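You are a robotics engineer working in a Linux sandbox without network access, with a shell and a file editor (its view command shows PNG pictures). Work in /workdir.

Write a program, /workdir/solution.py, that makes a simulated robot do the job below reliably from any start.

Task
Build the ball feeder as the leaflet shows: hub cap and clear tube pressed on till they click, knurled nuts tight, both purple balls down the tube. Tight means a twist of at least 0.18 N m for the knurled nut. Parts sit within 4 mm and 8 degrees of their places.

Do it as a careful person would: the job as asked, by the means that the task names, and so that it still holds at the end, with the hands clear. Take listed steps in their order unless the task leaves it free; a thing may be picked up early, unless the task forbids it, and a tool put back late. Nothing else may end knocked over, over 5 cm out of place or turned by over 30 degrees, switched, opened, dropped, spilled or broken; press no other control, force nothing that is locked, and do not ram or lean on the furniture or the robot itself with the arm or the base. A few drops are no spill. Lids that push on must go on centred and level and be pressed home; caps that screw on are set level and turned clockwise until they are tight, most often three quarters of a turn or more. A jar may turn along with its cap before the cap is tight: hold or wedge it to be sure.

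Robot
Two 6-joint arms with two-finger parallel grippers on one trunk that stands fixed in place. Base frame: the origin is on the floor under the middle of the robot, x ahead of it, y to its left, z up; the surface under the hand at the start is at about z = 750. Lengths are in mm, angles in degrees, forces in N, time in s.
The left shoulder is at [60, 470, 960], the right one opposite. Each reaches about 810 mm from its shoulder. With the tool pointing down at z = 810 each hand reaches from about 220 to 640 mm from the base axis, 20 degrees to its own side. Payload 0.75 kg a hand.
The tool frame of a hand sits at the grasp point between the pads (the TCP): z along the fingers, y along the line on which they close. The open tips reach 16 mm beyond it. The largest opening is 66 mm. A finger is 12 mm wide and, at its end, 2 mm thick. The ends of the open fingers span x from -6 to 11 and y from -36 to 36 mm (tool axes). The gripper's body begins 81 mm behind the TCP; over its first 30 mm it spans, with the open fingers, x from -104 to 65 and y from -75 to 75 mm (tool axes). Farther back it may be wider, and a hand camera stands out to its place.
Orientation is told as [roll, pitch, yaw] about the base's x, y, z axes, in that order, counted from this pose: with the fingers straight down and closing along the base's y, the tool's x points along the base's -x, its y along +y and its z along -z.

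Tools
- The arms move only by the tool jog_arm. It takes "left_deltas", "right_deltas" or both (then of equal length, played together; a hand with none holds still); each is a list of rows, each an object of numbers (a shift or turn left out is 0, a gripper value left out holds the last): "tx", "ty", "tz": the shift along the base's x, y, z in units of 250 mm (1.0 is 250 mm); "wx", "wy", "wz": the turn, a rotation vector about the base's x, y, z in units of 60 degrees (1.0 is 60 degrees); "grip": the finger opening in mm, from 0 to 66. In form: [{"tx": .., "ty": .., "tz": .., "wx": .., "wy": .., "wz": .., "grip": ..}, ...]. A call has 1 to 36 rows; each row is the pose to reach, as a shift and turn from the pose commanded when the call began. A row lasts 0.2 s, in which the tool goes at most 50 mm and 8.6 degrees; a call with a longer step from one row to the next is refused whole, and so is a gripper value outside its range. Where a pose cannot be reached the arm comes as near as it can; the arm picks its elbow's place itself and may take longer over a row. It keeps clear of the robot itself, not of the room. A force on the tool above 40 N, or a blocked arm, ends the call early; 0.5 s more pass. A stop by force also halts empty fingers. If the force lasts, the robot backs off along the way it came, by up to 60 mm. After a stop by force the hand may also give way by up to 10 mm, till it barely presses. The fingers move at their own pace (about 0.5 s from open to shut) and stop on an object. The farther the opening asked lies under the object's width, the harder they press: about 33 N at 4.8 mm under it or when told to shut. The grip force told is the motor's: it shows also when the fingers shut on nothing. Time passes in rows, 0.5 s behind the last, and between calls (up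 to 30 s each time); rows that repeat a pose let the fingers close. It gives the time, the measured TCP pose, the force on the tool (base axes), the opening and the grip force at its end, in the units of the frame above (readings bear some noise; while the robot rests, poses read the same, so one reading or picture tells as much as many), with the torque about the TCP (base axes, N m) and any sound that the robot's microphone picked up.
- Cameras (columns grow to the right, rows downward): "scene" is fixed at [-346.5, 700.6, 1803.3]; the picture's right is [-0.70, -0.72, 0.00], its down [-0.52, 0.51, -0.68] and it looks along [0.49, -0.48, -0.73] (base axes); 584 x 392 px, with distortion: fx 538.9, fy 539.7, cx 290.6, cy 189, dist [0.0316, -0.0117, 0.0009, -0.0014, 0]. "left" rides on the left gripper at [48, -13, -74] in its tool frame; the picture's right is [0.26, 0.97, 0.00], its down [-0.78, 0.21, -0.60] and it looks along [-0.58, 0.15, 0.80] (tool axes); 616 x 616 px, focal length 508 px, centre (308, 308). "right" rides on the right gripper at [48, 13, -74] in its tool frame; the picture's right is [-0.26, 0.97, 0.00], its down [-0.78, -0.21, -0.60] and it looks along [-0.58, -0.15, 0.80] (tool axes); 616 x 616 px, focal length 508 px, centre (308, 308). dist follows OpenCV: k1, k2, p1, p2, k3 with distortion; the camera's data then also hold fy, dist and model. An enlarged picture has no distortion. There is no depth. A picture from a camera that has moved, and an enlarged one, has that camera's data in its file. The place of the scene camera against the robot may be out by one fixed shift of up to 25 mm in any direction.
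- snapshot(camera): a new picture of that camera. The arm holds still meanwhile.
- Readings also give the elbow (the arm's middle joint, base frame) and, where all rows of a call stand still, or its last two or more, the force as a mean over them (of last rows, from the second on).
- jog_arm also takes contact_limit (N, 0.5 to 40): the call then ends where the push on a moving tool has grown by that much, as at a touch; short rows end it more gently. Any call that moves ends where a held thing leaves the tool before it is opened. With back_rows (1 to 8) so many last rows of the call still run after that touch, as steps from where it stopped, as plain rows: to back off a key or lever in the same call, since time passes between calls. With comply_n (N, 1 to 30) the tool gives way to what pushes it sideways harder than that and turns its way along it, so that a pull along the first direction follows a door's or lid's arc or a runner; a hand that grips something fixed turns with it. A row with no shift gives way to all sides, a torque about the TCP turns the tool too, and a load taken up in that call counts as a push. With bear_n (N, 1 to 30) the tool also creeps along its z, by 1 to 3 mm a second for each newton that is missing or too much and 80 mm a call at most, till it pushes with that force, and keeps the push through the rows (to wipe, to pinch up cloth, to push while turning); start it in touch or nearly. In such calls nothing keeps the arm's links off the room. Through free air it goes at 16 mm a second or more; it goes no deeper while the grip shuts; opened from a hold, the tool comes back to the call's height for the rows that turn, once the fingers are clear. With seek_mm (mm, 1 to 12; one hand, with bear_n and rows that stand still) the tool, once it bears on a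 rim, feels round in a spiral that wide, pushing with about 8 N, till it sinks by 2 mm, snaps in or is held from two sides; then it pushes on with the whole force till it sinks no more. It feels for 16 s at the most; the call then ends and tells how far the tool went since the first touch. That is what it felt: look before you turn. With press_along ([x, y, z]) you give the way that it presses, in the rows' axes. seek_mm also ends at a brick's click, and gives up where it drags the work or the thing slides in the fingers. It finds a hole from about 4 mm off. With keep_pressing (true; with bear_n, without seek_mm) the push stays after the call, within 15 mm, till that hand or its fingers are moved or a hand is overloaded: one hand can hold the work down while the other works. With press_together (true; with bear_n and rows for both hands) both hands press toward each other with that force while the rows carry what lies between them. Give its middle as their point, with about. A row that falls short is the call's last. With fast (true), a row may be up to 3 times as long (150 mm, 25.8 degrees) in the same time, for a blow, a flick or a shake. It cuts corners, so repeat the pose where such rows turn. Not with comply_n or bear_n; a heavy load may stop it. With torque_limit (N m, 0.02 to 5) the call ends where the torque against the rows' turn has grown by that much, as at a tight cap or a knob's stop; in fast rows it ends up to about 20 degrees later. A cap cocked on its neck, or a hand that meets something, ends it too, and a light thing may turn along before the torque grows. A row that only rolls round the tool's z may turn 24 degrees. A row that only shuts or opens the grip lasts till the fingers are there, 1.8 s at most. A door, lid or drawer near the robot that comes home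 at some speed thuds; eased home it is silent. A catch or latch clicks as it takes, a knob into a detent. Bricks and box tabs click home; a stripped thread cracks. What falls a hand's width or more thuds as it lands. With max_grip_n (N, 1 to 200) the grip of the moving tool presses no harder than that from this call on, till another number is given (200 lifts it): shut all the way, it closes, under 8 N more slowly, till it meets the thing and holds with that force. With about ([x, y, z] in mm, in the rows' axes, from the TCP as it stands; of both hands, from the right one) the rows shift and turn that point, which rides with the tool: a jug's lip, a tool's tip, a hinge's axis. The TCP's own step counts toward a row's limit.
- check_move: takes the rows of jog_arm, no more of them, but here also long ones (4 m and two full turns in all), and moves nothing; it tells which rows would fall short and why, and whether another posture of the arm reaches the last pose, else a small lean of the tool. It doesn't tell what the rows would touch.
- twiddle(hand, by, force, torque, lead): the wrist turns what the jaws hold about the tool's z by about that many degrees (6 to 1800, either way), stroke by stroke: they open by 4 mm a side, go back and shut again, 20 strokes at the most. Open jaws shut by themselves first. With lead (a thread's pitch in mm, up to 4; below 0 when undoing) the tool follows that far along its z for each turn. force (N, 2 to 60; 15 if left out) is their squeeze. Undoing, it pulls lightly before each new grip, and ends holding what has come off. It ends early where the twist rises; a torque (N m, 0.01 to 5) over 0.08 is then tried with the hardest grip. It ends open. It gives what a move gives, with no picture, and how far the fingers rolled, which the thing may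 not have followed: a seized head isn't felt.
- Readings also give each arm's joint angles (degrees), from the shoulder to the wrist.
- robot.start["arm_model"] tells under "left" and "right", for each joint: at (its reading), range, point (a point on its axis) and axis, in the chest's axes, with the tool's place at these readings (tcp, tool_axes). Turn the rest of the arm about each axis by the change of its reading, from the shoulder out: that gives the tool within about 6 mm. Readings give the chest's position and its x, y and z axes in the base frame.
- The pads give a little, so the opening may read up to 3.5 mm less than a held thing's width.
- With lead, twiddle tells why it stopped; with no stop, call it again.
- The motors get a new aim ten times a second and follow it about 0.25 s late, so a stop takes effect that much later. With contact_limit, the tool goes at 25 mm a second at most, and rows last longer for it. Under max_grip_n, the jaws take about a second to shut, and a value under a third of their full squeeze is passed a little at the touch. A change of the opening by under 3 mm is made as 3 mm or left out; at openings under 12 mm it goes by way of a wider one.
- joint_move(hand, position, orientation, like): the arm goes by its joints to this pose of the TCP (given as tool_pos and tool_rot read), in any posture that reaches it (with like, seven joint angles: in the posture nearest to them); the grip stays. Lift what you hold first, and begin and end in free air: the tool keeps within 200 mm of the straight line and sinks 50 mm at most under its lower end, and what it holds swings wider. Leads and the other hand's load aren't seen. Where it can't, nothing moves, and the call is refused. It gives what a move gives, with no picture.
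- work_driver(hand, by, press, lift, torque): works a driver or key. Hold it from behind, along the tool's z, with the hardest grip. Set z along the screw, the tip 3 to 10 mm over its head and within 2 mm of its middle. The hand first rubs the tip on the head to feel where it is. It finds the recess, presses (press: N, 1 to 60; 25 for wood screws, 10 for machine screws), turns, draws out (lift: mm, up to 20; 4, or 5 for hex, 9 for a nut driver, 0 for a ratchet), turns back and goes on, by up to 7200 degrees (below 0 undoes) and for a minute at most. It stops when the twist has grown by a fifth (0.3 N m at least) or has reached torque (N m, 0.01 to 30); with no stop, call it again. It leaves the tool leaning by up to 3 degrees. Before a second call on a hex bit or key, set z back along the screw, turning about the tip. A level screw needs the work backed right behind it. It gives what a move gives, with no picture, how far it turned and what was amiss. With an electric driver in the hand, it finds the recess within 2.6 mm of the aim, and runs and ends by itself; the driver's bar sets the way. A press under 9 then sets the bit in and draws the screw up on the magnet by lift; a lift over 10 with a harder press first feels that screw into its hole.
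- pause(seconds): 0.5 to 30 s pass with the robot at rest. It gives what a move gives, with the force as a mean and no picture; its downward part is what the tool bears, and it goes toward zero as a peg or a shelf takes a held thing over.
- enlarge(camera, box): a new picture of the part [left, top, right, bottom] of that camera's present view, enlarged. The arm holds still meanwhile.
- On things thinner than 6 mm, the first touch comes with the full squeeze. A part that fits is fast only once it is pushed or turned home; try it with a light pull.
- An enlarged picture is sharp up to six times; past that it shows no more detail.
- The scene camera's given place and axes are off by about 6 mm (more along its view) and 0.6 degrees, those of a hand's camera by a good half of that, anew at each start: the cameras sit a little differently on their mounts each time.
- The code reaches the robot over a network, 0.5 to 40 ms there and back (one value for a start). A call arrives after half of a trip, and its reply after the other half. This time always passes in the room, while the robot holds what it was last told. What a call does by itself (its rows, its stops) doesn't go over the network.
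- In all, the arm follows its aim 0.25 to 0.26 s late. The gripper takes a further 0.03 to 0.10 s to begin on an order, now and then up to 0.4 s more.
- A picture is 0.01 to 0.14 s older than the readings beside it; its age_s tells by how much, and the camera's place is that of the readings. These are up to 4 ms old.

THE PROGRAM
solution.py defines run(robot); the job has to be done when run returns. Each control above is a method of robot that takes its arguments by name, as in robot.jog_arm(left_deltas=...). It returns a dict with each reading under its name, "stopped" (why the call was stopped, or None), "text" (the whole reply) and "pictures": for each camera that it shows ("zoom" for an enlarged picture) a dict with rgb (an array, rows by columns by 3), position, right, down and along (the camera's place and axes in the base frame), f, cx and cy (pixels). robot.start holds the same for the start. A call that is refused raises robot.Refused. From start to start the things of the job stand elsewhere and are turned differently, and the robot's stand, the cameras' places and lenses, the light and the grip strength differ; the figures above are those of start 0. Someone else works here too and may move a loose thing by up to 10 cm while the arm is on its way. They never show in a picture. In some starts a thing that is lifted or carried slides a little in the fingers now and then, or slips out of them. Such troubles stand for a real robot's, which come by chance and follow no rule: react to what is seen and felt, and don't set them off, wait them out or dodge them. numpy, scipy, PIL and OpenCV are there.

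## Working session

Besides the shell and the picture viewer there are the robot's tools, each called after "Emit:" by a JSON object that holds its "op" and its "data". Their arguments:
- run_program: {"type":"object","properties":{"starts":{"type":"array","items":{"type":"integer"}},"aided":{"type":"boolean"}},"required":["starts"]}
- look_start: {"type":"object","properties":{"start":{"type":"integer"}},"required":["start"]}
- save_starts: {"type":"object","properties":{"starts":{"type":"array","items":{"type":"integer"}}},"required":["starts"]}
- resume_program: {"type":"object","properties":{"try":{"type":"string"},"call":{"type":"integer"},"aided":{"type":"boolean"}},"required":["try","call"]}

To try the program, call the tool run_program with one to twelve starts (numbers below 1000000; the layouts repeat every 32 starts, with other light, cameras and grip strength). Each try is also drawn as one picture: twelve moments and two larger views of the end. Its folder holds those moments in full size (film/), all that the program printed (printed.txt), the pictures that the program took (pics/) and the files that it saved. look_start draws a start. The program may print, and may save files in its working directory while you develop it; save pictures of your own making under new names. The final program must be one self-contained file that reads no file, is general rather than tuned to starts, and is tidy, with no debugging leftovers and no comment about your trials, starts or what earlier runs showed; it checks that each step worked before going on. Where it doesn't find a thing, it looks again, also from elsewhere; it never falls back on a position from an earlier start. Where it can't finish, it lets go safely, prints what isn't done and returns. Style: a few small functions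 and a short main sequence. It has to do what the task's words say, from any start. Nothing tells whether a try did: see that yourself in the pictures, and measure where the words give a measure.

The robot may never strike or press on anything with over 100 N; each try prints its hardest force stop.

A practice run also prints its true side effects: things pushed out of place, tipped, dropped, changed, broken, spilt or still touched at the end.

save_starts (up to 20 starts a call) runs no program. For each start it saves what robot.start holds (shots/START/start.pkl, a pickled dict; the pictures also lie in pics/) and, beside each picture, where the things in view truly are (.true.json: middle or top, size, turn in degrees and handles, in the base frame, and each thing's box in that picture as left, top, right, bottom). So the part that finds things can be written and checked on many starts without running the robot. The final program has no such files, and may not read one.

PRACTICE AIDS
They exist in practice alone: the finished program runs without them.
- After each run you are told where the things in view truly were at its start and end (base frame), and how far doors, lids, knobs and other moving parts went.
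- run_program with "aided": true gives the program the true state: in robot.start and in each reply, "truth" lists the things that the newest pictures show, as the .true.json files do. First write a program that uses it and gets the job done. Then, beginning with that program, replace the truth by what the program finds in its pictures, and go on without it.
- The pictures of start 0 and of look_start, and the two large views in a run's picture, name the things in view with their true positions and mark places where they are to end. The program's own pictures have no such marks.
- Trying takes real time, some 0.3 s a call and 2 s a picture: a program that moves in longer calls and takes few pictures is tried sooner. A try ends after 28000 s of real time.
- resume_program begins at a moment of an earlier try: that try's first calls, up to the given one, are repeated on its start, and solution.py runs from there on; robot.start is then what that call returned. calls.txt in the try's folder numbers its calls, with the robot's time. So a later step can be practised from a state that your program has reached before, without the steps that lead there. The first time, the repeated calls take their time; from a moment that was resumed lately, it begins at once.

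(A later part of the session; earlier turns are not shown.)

```bash
cd /workdir && cat src/f_plan.py; grep -v "look \[" runs/029_start15/log.txt | sed -n '1,400p' | grep -n "chute\|search\|TROUBLE" | cut -c1-220 | head -30
```

```text
# ---------------------------------------------------------------- choosing grips

APPROACH = 70
HAND_CORNERS = np.vstack([PALM.corners, FINGER_TIP])
PUT_DOWN_COST = 4
SPOT_PITCH = 4
SPOTS = np.moveaxis(np.mgrid[-166:67:SPOT_PITCH, -320:321:SPOT_PITCH], 0, -1)


def reach_costs(arm, tools, lift):
    """How awkward the tool poses are for the arm, with the way to them from behind and from above."""
    stages = (tools, tools @ pose((0, 0, -APPROACH)), above(tools, lift))
    tilt, roll = 180 - lean(tools), np.abs(tools[..., 2, 1])
    return np.max([arm.strain(arm.joints(T)) for T in stages], 0) + (tilt / 45) ** 2 + (roll / .15) ** 2


def finger_room(bench, part, T, tool, gap):
    """How much room the hand has round the part at the pose T, and on its way there."""
    palm = carry(tool, np.vstack([PALM_SKIN, PALM_SKIN[::3] - (0, 0, APPROACH)]))
    fingers = carry(tool, hand_skin(gap))
    return min(bench.distance(fingers, [part], np.interp(elevation(fingers), (-3, 0, 1.3), (.8, 2, 8))),
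               bench.clearance(palm, [part], 24) / 3, part.kind.shape.distance(carry(inv(T), palm), 16) / 2)


def crowding(room):
    return 6 * (1 - min(room, 8) / 8) ** 2 if room > .8 else np.inf


class Station:
    """A place of a part, and for each arm, like pose and grip what it costs to hold the part there."""

    def __init__(self, bench, part, T, lift=40, rest=False):
        self.bench, self.part, self.T, self.rest, self.checked = bench, part, T, rest, set()
        self.poses = T @ part.kind.symmetry
        self.tools = self.poses[:, None] @ part.kind.grips
        lowest = (self.tools[..., 2, :3] @ HAND_CORNERS.T).min(-1) + self.tools[..., 2, 3]
        usable = (np.abs(self.tools[..., 2, 1]) < .6) & (self.tools[..., 2, 2] < -.15)
        usable &= lowest > floor_under(T[:3, 3]) + .8
        self.costs = np.full((2,) + usable.shape, np.inf)
        if usable.any():
            for costs, arm in zip(self.costs, bench.arms):
                costs[usable] = reach_costs(arm, self.tools[usable], lift)

    def check(self, side, grip):
        """Adds the cost of crowding to the best like pose. True if it was added before."""
        like = self.costs[side, :, grip].argmin()
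        if (like, grip) in self.checked:
            return True
        gap = self.part.kind.widths[grip] + 7
        room = finger_room(self.bench, self.part, self.T, self.tools[like, grip], gap)
        self.costs[:, like, grip] += crowding(room)
        self.checked.add((like, grip))
        return False


def free_places(kind, turn, free, worth):
    """The best few places for a part turned so, from each spot's distance to other things and its worth."""
    cells = np.round(carry(resting(kind.shape, turn, (0, 0)), kind.skin)[:, :2] / SPOT_PITCH).astype(int)
    footprint = np.zeros(2 * np.abs(cells).max(0) + 1, bool)
    footprint[tuple((cells + np.abs(cells).max(0)).T)] = True
    room = ndimage.minimum_filter(free, footprint=footprint, mode="constant")
    worth, places = np.where(room > 11, np.minimum(room, 45) + worth, -np.inf), []
    while len(places) < 10 and np.isfinite(worth.max()):
        spot = SPOTS.reshape(-1, 2)[worth.argmax()]
        worth[norm(SPOTS - spot, axis=2) < 45] = -np.inf
        places.append(resting(kind.shape, turn, spot))
    return places


def rest_places(bench, part):
    """Free places on the mat where the part can be put down to be gripped anew."""
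    kind, postures = part.kind, part.kind.stands[:]
    if part.T is not None and min(abs(lean(part.T) - lean(T)) for T in postures) > 15:
        postures.append(pose(-part.T[:3, 3]) @ part.T)
    turns = [spin(yaw) @ posture for posture in postures
             for yaw in range(0, 360 // len(kind.symmetry) if posture[2, 2] > .99 else 360, 15)]
    obstacles = np.vstack([carry(T, shape.skin(7)) for shape, T in bench.things([part])] + bench.blocked)
    free = KDTree(obstacles[:, :2]).query(SPOTS)[0]
    middle = np.mean([arm.calibration[13] for arm in bench.arms])
    return [T for turn in turns for T in free_places(kind, turn, free, -.1 * np.abs(SPOTS[..., 1] - middle))]


def cheapest_route(stations):
    """The cost and the carries (from, to, arm, grip) that bring a part from the first to the last."""
    grip_costs = stations[0].part.kind.grip_costs
    costs = np.array([station.costs.min(1) for station in stations])
    while True:
        to_go, rounds = np.r_[np.full(len(stations) - 1, np.inf), 0], []
        for _ in range(4 if len(stations) > 2 else 1):
            arrive = costs + to_go[:, None, None]
            arrive[0] = np.inf
            total = (costs + arrive.min(0) + grip_costs).reshape(len(stations), -1)
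            rounds.append((total.argmin(1), arrive.argmin(0)))
            to_go = np.r_[total.min(1)[:-1] + PUT_DOWN_COST, 0]
        if not np.isfinite(to_go[0]):
            return np.inf, []
        route, here = [], 0
        for choices, targets in rounds[::-1]:
            side, grip = divmod(choices[here], len(grip_costs))
            route.append((here, targets[side, grip], side, grip))
            here = targets[side, grip]
            if here == len(stations) - 1:
                break
        fresh = [k for a, b, side, grip in route for k in (a, b) if not stations[k].check(side, grip)]
        if not fresh:
            return to_go[0] - PUT_DOWN_COST, [(stations[a], stations[b], *way) for a, b, *way in route]
        for k in fresh:
            costs[k] = stations[k].costs.min(1)


def levelled(kind, T):
    """The like pose of a round part whose y axis is level."""
    if kind.name == "ball":
        return pose(carry(T, kind.shape.middle) - kind.shape.middle)
    return T @ spin(np.degrees(np.arctan2(T[2, 1], T[2, 0]))) if kind.round else T


def plan(bench, part):
    """The next carry: the arm, the part's pose, the grip, and a place to rest it or None for its seat."""
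    here = Station(bench, part, levelled(part.kind, part.T))
    for side, tool in part.failures:
        here.costs[side] += 3 * np.exp(-3 * ((here.tools - tool)[..., :3, :3] ** 2).sum((-2, -1)))
    seat = Station(bench, part, bench.seat(part), part.entry + 30)
    seat.costs[..., part.kind.grip_costs >= MAKESHIFT] = np.inf
    cost, route = cheapest_route([here, seat])
    if cost > PUT_DOWN_COST + 3:
        rests = [Station(bench, part, T, rest=True) for T in rest_places(bench, part)]
        cost, route = cheapest_route([here, *rests, seat])
    if not route:
        raise Trouble("no way to carry the " + part.name)
    _, target, side, grip = route[0]
    say("plan", part.name, "cost %.1f" % cost, [(bench.arms[s].side, carry(part.kind.grips[g], PAD).round(1).tolist(), "tilts", [round(float(180 - lean(k.tools[k.costs[s, :, g].argmin(), g]))) for k in (a, b)], b.T[:3, 3].round()) for a, b, s, g in route])
    return bench.arms[side], here.poses[here.costs[side, :, grip].argmin()], grip, target.T if target.rest else None
2:  36   47.5 search wheel 0.81 [ 24.9 278.9   1. ] 0 |
3:  36   47.5 search servo 0.76 [  3.  186.2   0. ] 0 | 0.18 [-115.4  -46.9   12.1] 90 | 0.05 [-100.4 -429.4   -7.1] 0 |
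4:  36   47.5 search chute 0.85 [-106.9  159.6    0.3] 1 |
5:  36   47.5 search shelf 0.83 [  34.9 -219.7    8.9] 1 | 0.14 [-184.8 -270.3   -0.6] 0 |
6:  36   47.5 search bridge 0.87 [-133.1  -82.     0.9] 0 |
7:  36   47.5 search cap 0.92 [-173.6   91.9    0.3] 0 | 0.39 [-84.7 165.8   4.9] 0 |
8:  36   47.5 search nut 0.78 [-114.9   32.8    0.8] 0 | 0.73 [ -14.4 -116.3    0.6] 0 |
9:  36   47.5 search ball 0.88 [-116.2  339.1    0.1] 0 |
10:  36   47.5 search tube 0.82 [-113.1 -263.2   11.3] 90 | 0.38 [ 106.8 -405.9    5.1] 90 |
12:  41   85.7 search servo 0.84 [  3.4 185.8  -0.5] 0 | 0.39 [  -6.  -348.    -0.8] 0 |
39:  75  152.6 ===== chute
40:  80  163.8 search chute 0.87 [-106.9  160.1    0. ] 1 |
41:  80  163.8 plan chute cost 1.2 [('right', [0.0, -12.0, 13.0], 'tilts', [5, 5], array([-22., -37.,  18.]))]
44:  85  173.8 TROUBLE the chute is not where it was
46:  95  188.8 ===== chute
47: 100  198.5 search chute 0.84 [-49.6  93.5  -0.8] 0 |
48: 105  208.8 TROUBLE no way to carry the chute
50: 113  225.1 ===== chute
51: 117  230.1 TROUBLE no way to carry the chute
53: 147  276.8 search wheel 0.84 [ 25.4 279.5   0. ] 1 |
54: 147  276.8 search shelf 0.84 [  34.1 -219.6    9.5] 1 | 0.14 [-182.  -276.5    0.1] 0 |
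55: 147  276.8 search bridge 0.86 [-133.1  -81.9    1. ] 0 |
56: 147  276.8 search cap 0.88 [-173.8   92.2    1.4] 0 | 0.46 [-28.4  95.9   7.6] 40 |
57: 147  276.8 search nut 0.75 [ -14.4 -116.2    0.3] 0 | 0.68 [-115.1   32.9    0.3] 0 |
58: 147  276.8 search ball 0.91 [-116.2  339.     0.5] 0 |
59: 147  276.8 search tube 0.81 [-152.9 -297.    11.8] 90 | 0.33 [ 104.1 -386.3    3. ] 90 | 0.17 [ 88.1 127.7  -4.1] 0 |
60: 147  276.8 ===== chute
61: 151  298.6 TROUBLE no way to carry the chute
63: 159  314.6 ===== chute
64: 163  319.7 TROUBLE no way to carry the chute
```

```bash
cd /workdir && sed -n '133,240p' runs/029_start13/log.txt | grep -v "look \[" | cut -c1-200
```

```text
 156  339.7 ===== shelf
 160  345.2 search shelf 0.91 [  34.7 -219.9    9.3] 1 |
 160  345.2 plan shelf cost 1.3 [('right', [54.0, 0.0, -0.5], 'tilts', [15, 15], array([32.,  0., 51.]))]
 162  348.7    track 0.75 [ 0.17 -0.41 -0.2  -0.29  0.15 -0.06]
 164  350.4    track 0.85 [ 0.09  0.34 -0.36 -0.04  0.15 -0.01]
 166  353.4    line_up 1.76 [ 0.56 -1.67 -0.04] [-0.44 -0.08  0.01]
 167  356.3    line_up 2.27 [-2.12 -0.81 -1.17] [-0.04  0.33  0.11]
 168  359.1    line_up 4.57 [4.41 1.19 2.33] [ 0.21 -0.73 -0.07]
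 169  362.4    line_up 3.70 [-3.31 -1.67 -2.15] [-0.28  0.7  -0.08]
 170  365.1    line_up 4.03 [3.67 1.66 2.17] [ 0.41 -0.52  0.09]
 172  370.1    closed 39.3 31.3 moved [ 0.04 -0.1   0.19 -0.05 -0.09  0.2 ]
 175  375.6    hold 0.46 [0.55 0.18 0.1  0.05 1.09 0.17] gap 39.3
 175  375.6    other 0.48
 177  377.1    hold 0.46 [0.46 0.19 0.25 0.03 1.23 0.14] gap 39.3
 177  377.1    other 0.49
 178  379.1    line_up 0.57 [-0.44 -0.33 -0.62] [-0.05  0.07 -0.03]
 179  382.2    line_up 1.59 [1.2  0.27 3.5 ] [-0.17  0.16 -0.29]
 180  385.2    line_up 0.27 [-0.04 -0.26 -1.12] [ 0.15  0.08 -0.03]
 180  385.2    lower [-0.01  0.3  10.98] led 0.0 [ 0.1 -0.5  1.4]
 181  386.7    lower [0.06 0.35 0.67] led 2.7 [ 0.6 -0.1  3.5]
 182  386.7    hold 0.56 [0.92 0.19 0.71 0.03 0.94 0.2 ] gap 39.3
 182  386.7    other 0.50
 182  386.7    ends [-6.46 -5.74]
 182  386.7    lower [-0.25 -0.13 42.18] led 2.7 [ 0.6 -0.1  3.5]
 183  388.6    lower [ 0.38 -0.84 22.51] led 3.1 [-0.2  0.8  3.4]
 184  390.4    lower [ 0.54 -0.53 10.18] led 10.7 [-2.5 -2.8 10.8]
 184  390.4    RIM [ 0.45 -0.33  9.4   0.79 -0.3  -0.17] (0, 0)
 188  395.4    hold 0.29 [-0.19  0.   -0.11  0.01  0.03  0.03] gap 39.3
 188  395.4    other 0.57
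 188  395.4    SLID 0.57 [ 1.25  0.08 -0.11  0.05  9.55  0.08]
 189  396.8     jog_arm {} | stops so far: 1, the hardest at 40 N | stopped in row 4 (right hand): the force on the tool passed its limit at 40 N (the readings are from after the stop); the commanded 
 189  396.8 TROUBLE the right arm: stopped in row 4 (right hand): the force on the tool passed its limit at 40 N (the readings are from after the stop); the commanded pose is now the measured one
 190  398.4     pause {'seconds': 1} | stops so far: 1, the hardest at 40 N
 191  399.5     jog_arm {} | stops so far: 1, the hardest at 40 N
 192  401.0     pause {'seconds': 1} | stops so far: 1, the hardest at 40 N
 193  402.2     jog_arm {} | stops so far: 1, the hardest at 40 N
 194  405.7     jog_arm {} | stops so far: 1, the hardest at 40 N
 195  407.1     jog_arm {} | stops so far: 2, the hardest at 40 N | stopped in row 4 (right hand): the arm was blocked; the commanded pose is now the measured one
 195  407.1 TROUBLE the right arm: stopped in row 4 (right hand): the arm was blocked; the commanded pose is now the measured one
 196  408.6     pause {'seconds': 1} | stops so far: 2, the hardest at 40 N
 197  409.8     jog_arm {} | stops so far: 2, the hardest at 40 N
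 198  411.3     pause {'seconds': 1} | stops so far: 2, the hardest at 40 N
 199  412.4     jog_arm {} | stops so far: 2, the hardest at 40 N
 200  415.6     jog_arm {} | stops so far: 2, the hardest at 40 N
 201  416.9     jog_arm {} | stops so far: 3, the hardest at 40 N | stopped in row 4 (right hand): the force on the tool passed its limit at 40 N (the readings are from after the stop); the commanded 
 201  416.9 TROUBLE the right arm: stopped in row 4 (right hand): the force on the tool passed its limit at 40 N (the readings are from after the stop); the commanded pose is now the measured one
 202  418.4     pause {'seconds': 1} | stops so far: 3, the hardest at 40 N
 203  419.6     jog_arm {} | stops so far: 3, the hardest at 40 N
 204  421.1     pause {'seconds': 1} | stops so far: 3, the hardest at 40 N
 205  422.4     jog_arm {} | stops so far: 3, the hardest at 40 N
 206  425.4     jog_arm {} | stops so far: 3, the hardest at 40 N
 207  429.1     jog_arm {} | stops so far: 3, the hardest at 40 N
 209  432.1     jog_arm {} | stops so far: 3, the hardest at 40 N
 210  432.1    base [ 0.06 -0.3  -0.2 ] at [ 0.33 -0.09 -0.24] met 0.36
 210  432.1    base [-0.    0.07  3.82] at [0.27 0.28 3.78] met 0.35
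 210  432.1    base [  0.18 -34.82 -25.67] at [  0.45 -34.62 -25.71] met 0.40
 210  432.1    base [  0.61 -37.75 -33.09] at [  0.87 -37.55 -33.13] met 0.70
 210  432.1    base [ 28.41 -32.93  56.3 ] at [ 28.68 -32.73  56.26] met 0.34
 211  436.8     jog_arm {} | stops so far: 3, the hardest at 40 N
 213  439.0     jog_arm {} | stops so far: 3, the hardest at 40 N
 215  441.1     jog_arm {} | stops so far: 3, the hardest at 40 N
 217  444.0     jog_arm {} | stops so far: 3, the hardest at 40 N
 219  446.5     jog_arm {} | stops so far: 3, the hardest at 40 N
 221  448.6     jog_arm {} | stops so far: 3, the hardest at 40 N
 222  451.3     jog_arm {} | stops so far: 3, the hardest at 40 N
 224  453.6     jog_arm {} | stops so far: 3, the hardest at 40 N
 226  455.7     jog_arm {} | stops so far: 3, the hardest at 40 N
 228  458.6     jog_arm {} | stops so far: 3, the hardest at 40 N
 230  461.1     jog_arm {} | stops so far: 3, the hardest at 40 N
 231  461.1 search wheel 0.84 [ 17.  291.2   0.6] 0 |
 231  461.1 search bridge 0.81 [ -38. -220.    1.] 0 |
 231  461.1 search cap 0.94 [-162.1  116.1    1.2] 0 |
 231  461.1 search nut
 231  461.1 search ball 0.88 [-157.1   75.2    0.5] 0 | 0.88 [-153.   303.     0.6] 0 |
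 231  461.1 search tube 0.76 [-176.9 -144.1   12.4] 90 | 0.65 [-132.5 -444.3    6. ] 90 | 0.27 [  86.8 -418.1    6.2] 90 |
 232  474.1     jog_arm {} | stops so far: 3, the hardest at 40 N
 233  474.1    hold 0.31 [-0.01 -0.16 -0.08 -0.02 -0.71 -0.03] gap 39.3
 233  474.1    other 0.50
 233  474.1    SLID 0.50 [ -0.76  -0.1    2.23   0.04 -15.69   0.06]
 234  475.8     jog_arm {} | stops so far: 3, the hardest at 40 N
 234  475.8    lower [-1.06 -3.7   5.92] led 0.0 [-4.4 -5.8  0.7]
 235  477.4     jog_arm {} | stops so far: 3, the hardest at 40 N
 235  477.4    lower [-0.68 -3.52  0.4 ] led 2.4 [1.9 2.3 8.2]
 236  478.5     jog_arm {} | stops so far: 3, the hardest at 40 N
 237  479.6     jog_arm {} | stops so far: 3, the hardest at 40 N
 238  482.4     jog_arm {} | stops so far: 3, the hardest at 40 N
 238  482.4 ===== shelf
```

```bash
cd /workdir && awk '$1>=146 && $1<=222' runs/029_start10/log.txt | grep -v "look \[" | cut -c1-200
```

```text
 146  310.6    base [-0.01  0.15  0.22] at [ 0.18  0.13 -0.04] met 0.79
 146  310.6    review 0.89 met 0.89 [ 0.28  0.54  0.18 -0.19  0.04  0.09] [ 0.29  0.63  0.07 -0.03  0.01  0.06]
 146  310.6 ===== shelf
 150  316.2 search shelf 0.91 [  34.8 -219.9    9. ] 0 |
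 150  316.2 plan shelf cost 4.5 [('right', [54.0, 0.0, -0.5], 'tilts', [25, 25], array([32.,  0., 51.]))]
 152  323.2    track 0.74 [ 0.26  0.05 -0.1   0.18 -0.07 -0.08]
 154  324.9    track 0.84 [ 0.05  0.06 -0.16  0.24 -0.15 -0.05]
 156  327.9    line_up 2.26 [-2.26 -0.03 -0.35] [ 0.02  0.19 -0.2 ]
 157  330.9    line_up 3.27 [ 3.24 -0.43  1.51] [-0.03 -0.57  0.  ]
 158  334.2    line_up 5.52 [-5.49 -0.58 -4.2 ] [ 0.08  1.21 -0.24]
 159  337.2    line_up 5.00 [ 4.94 -0.79  1.46] [-0.21 -0.75 -0.17]
 160  340.5    line_up 4.03 [-4.02  0.15 -0.84] [ 0.11  0.55 -0.03]
 162  344.6    closed 39.3 25.9 moved [ 0.13 -0.8   0.29  0.22 -0.01  0.19]
 165  349.8    hold 0.52 [ 0.7  -0.    0.44 -0.02 -0.91  0.04] gap 39.3
 165  349.8    ASLANT 0.71 [ 0.64  0.08  0.98 -1.33 -0.12  2.77]
 165  349.8    other 0.71
 165  349.8    base [0.   0.31 0.21] at [0.18 0.44 0.17] met 0.90
 167  351.4    hold 0.71 [-0.01  0.02  0.13  0.03  0.32 -0.03] gap 39.3
 167  351.4    other 0.71
 167  351.4    base [-0.16 -0.31 -0.16] at [0.02 0.13 0.02] met 0.87
 168  353.7    line_up 1.86 [0.75 1.52 0.45] [ 0.26 -0.24 -0.25]
 169  357.4    line_up 0.18 [ 0.03 -0.15  2.83] [ 0.16 -0.09  0.06]
 169  357.4    lower [-0.08  0.17  7.34] led 0.0 [-4.  -1.8  0.8]
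 170  358.8    lower [-0.33 -0.55 -1.22] led 0.8 [1.5 0.1 1.1]
 171  358.8    hold 0.71 [-0.14 -0.09  0.29  0.03  0.18 -0.07] gap 39.3
 171  358.8    other 0.71
 171  358.8    ends [-7.21 -7.7 ]
 171  358.8    lower [-0.52 -0.37 40.75] led 0.9 [1.5 0.1 1.1]
 172  360.7    lower [ 1.06  0.49 32.61] led 12.8 [-3.2 -4.  16.1]
 172  360.7    RIM [ 1.27  0.58 33.36  0.68 -0.16 -0.17] (0, 0)
 176  365.6    hold 0.70 [ 0.17  0.09 -0.11  0.02  0.94  0.03] gap 39.3
 176  365.6    other 0.69
 176  365.6    base [ 0.1   0.15 -0.01] at [0.12 0.28 0.01] met 0.88
 177  368.5    line_up 1.18 [0.74 0.52 1.29] [ 0.32 -0.05 -0.25]
 178  372.2    line_up 0.90 [0.69 0.23 3.36] [0.13 0.01 0.14]
 179  375.6    line_up 0.28 [ 0.    0.03 -3.38] [ 0.18  0.31 -0.22]
 179  375.6    lower [ 0.2  -0.01 13.58] led 0.0 [0.3 0.3 1. ]
 180  377.1    lower [-0.02  0.1  -2.5 ] led -0.5 [-0.5 -0.3  0.2]
 181  377.1    hold 0.69 [ 0.17 -0.04 -0.02  0.05  1.68 -0.09] gap 39.3
 181  377.1    other 0.65
 181  377.1    ends [-8.85 -5.91]
 181  377.1    lower [-0.04  0.61 39.33] led -0.5 [-0.5 -0.3  0.2]
 182  379.1    lower [ 0.3   0.05 21.96] led 2.2 [-0.4 -0.5  2.7]
 183  380.9    lower [ 0.78  0.22 10.99] led 11.2 [-5.6 -4.2 11.7]
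 183  380.9    RIM [ 1.33  0.4  12.59  1.45 -0.42 -0.44] (0, 0)
 187  386.1    hold 0.66 [ 0.54 -0.15 -0.51  0.05  2.56 -0.1 ] gap 39.3
 187  386.1    other 0.63
 187  386.1    base [ 0.05 -0.09  0.03] at [0.16 0.19 0.03] met 0.86
 188  388.5    line_up 0.62 [-0.56 -0.26 -2.73] [-0.14  0.31 -0.  ]
 189  391.0    line_up 1.76 [1.38 0.93 1.8 ] [ 0.48  0.08 -0.09]
 190  393.8    line_up 2.31 [ 1.82 -1.41  1.08] [ 0.11 -0.25 -0.01]
 191  397.3    line_up 1.91 [ 1.23 -1.29  0.92] [ 0.3  -0.23 -0.14]
 192  401.1    line_up 1.56 [ 0.9  -1.07  1.83] [-0.03  0.23 -0.19]
 193  404.4    line_up 1.01 [-0.8  -0.57 -0.79] [-0.02 -0.06  0.02]
 194  408.1    line_up 0.84 [-0.15  0.82 -2.32] [-0.14  0.23 -0.02]
 194  408.1    lower [ 0.15 -0.84 12.17] led 0.0 [-4.9 -1.9 -0.2]
 195  409.7    lower [-1.11 -0.29 -3.07] led -1.1 [-6.  -2.2  0.8]
 196  409.7    hold 0.64 [ 0.42 -0.2  -0.34  0.04  1.51 -0.11] gap 39.3
 196  409.7    ASLANT 0.70 [ 0.58 -0.08 -0.34  0.63  3.55 -1.76]
 196  409.7    other 0.70
 196  409.7    ends [-9.46 -5.26]
 196  409.7    lower [-0.71 -0.23 38.8 ] led -0.9 [-6.  -2.2  0.8]
 197  411.6    lower [ 0.15 -0.09 23.5 ] led 3.8 [0.9 1.3 2.4]
 198  413.4    lower [ 0.5  -0.24  9.53] led 9.8 [-4.9 -2.1 10.1]
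 198  413.4    RIM [-0.81 -0.02 11.85  2.11 -0.38  1.23] (0, 0)
 201  418.7     jog_arm {} | stops so far: 1 | stopped in row 4 (right hand): the arm was blocked; the commanded pose is now the measured one
 201  418.7 TROUBLE the right arm: stopped in row 4 (right hand): the arm was blocked; the commanded pose is now the measured one
 202  420.2     pause {'seconds': 1} | stops so far: 1
 203  421.5     jog_arm {} | stops so far: 1
 204  423.1     pause {'seconds': 1} | stops so far: 1
 205  424.2     jog_arm {} | stops so far: 1
 206  427.8     jog_arm {} | stops so far: 1
 207  431.1     jog_arm {} | stops so far: 1
 208  434.7     jog_arm {} | stops so far: 1
 210  437.6     jog_arm {} | stops so far: 1
 211  437.6    base [ 0.72 -0.33 -0.13] at [ 0.88 -0.15 -0.09] met 0.34
 211  437.6    base [ 13.44 -12.18   0.98] at [ 13.6  -11.99   1.02] met 0.33
 211  437.6    base [ 11.3  -25.43  -2.15] at [ 11.46 -25.24  -2.12] met 0.70
 211  437.6    base [ 11.3  -25.43  -2.15] at [ 11.46 -25.24  -2.12] met 0.70
 211  437.6    base [ 11.3  -25.43  -2.15] at [ 11.46 -25.24  -2.12] met 0.70
 212  443.7     jog_arm {} | stops so far: 1
 213  449.7     jog_arm {} | stops so far: 1
 214  449.7    hold 0.68 [ 0.18  0.14 -0.47  0.01  2.58  0.05] gap 39.3
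 214  449.7    other 0.64
 215  451.4     jog_arm {} | stops so far: 1
 215  451.4    lower [-0.36 -0.52 13.72] led 0.0 [-0.8 -1.7  1.7]
 216  453.0     jog_arm {} | stops so far: 1
 216  453.0    lower [ 0.95 -1.    0.91] led 2.9 [-2.6 -0.9  8.1]
 217  454.1     jog_arm {} | stops so far: 1
 218  455.3     jog_arm {} | stops so far: 1
 219  457.8     jog_arm {} | stops so far: 1
 219  457.8 ===== shelf
 220  463.4     jog_arm {} | stops so far: 1
 221  466.4     jog_arm {} | stops so far: 1
```

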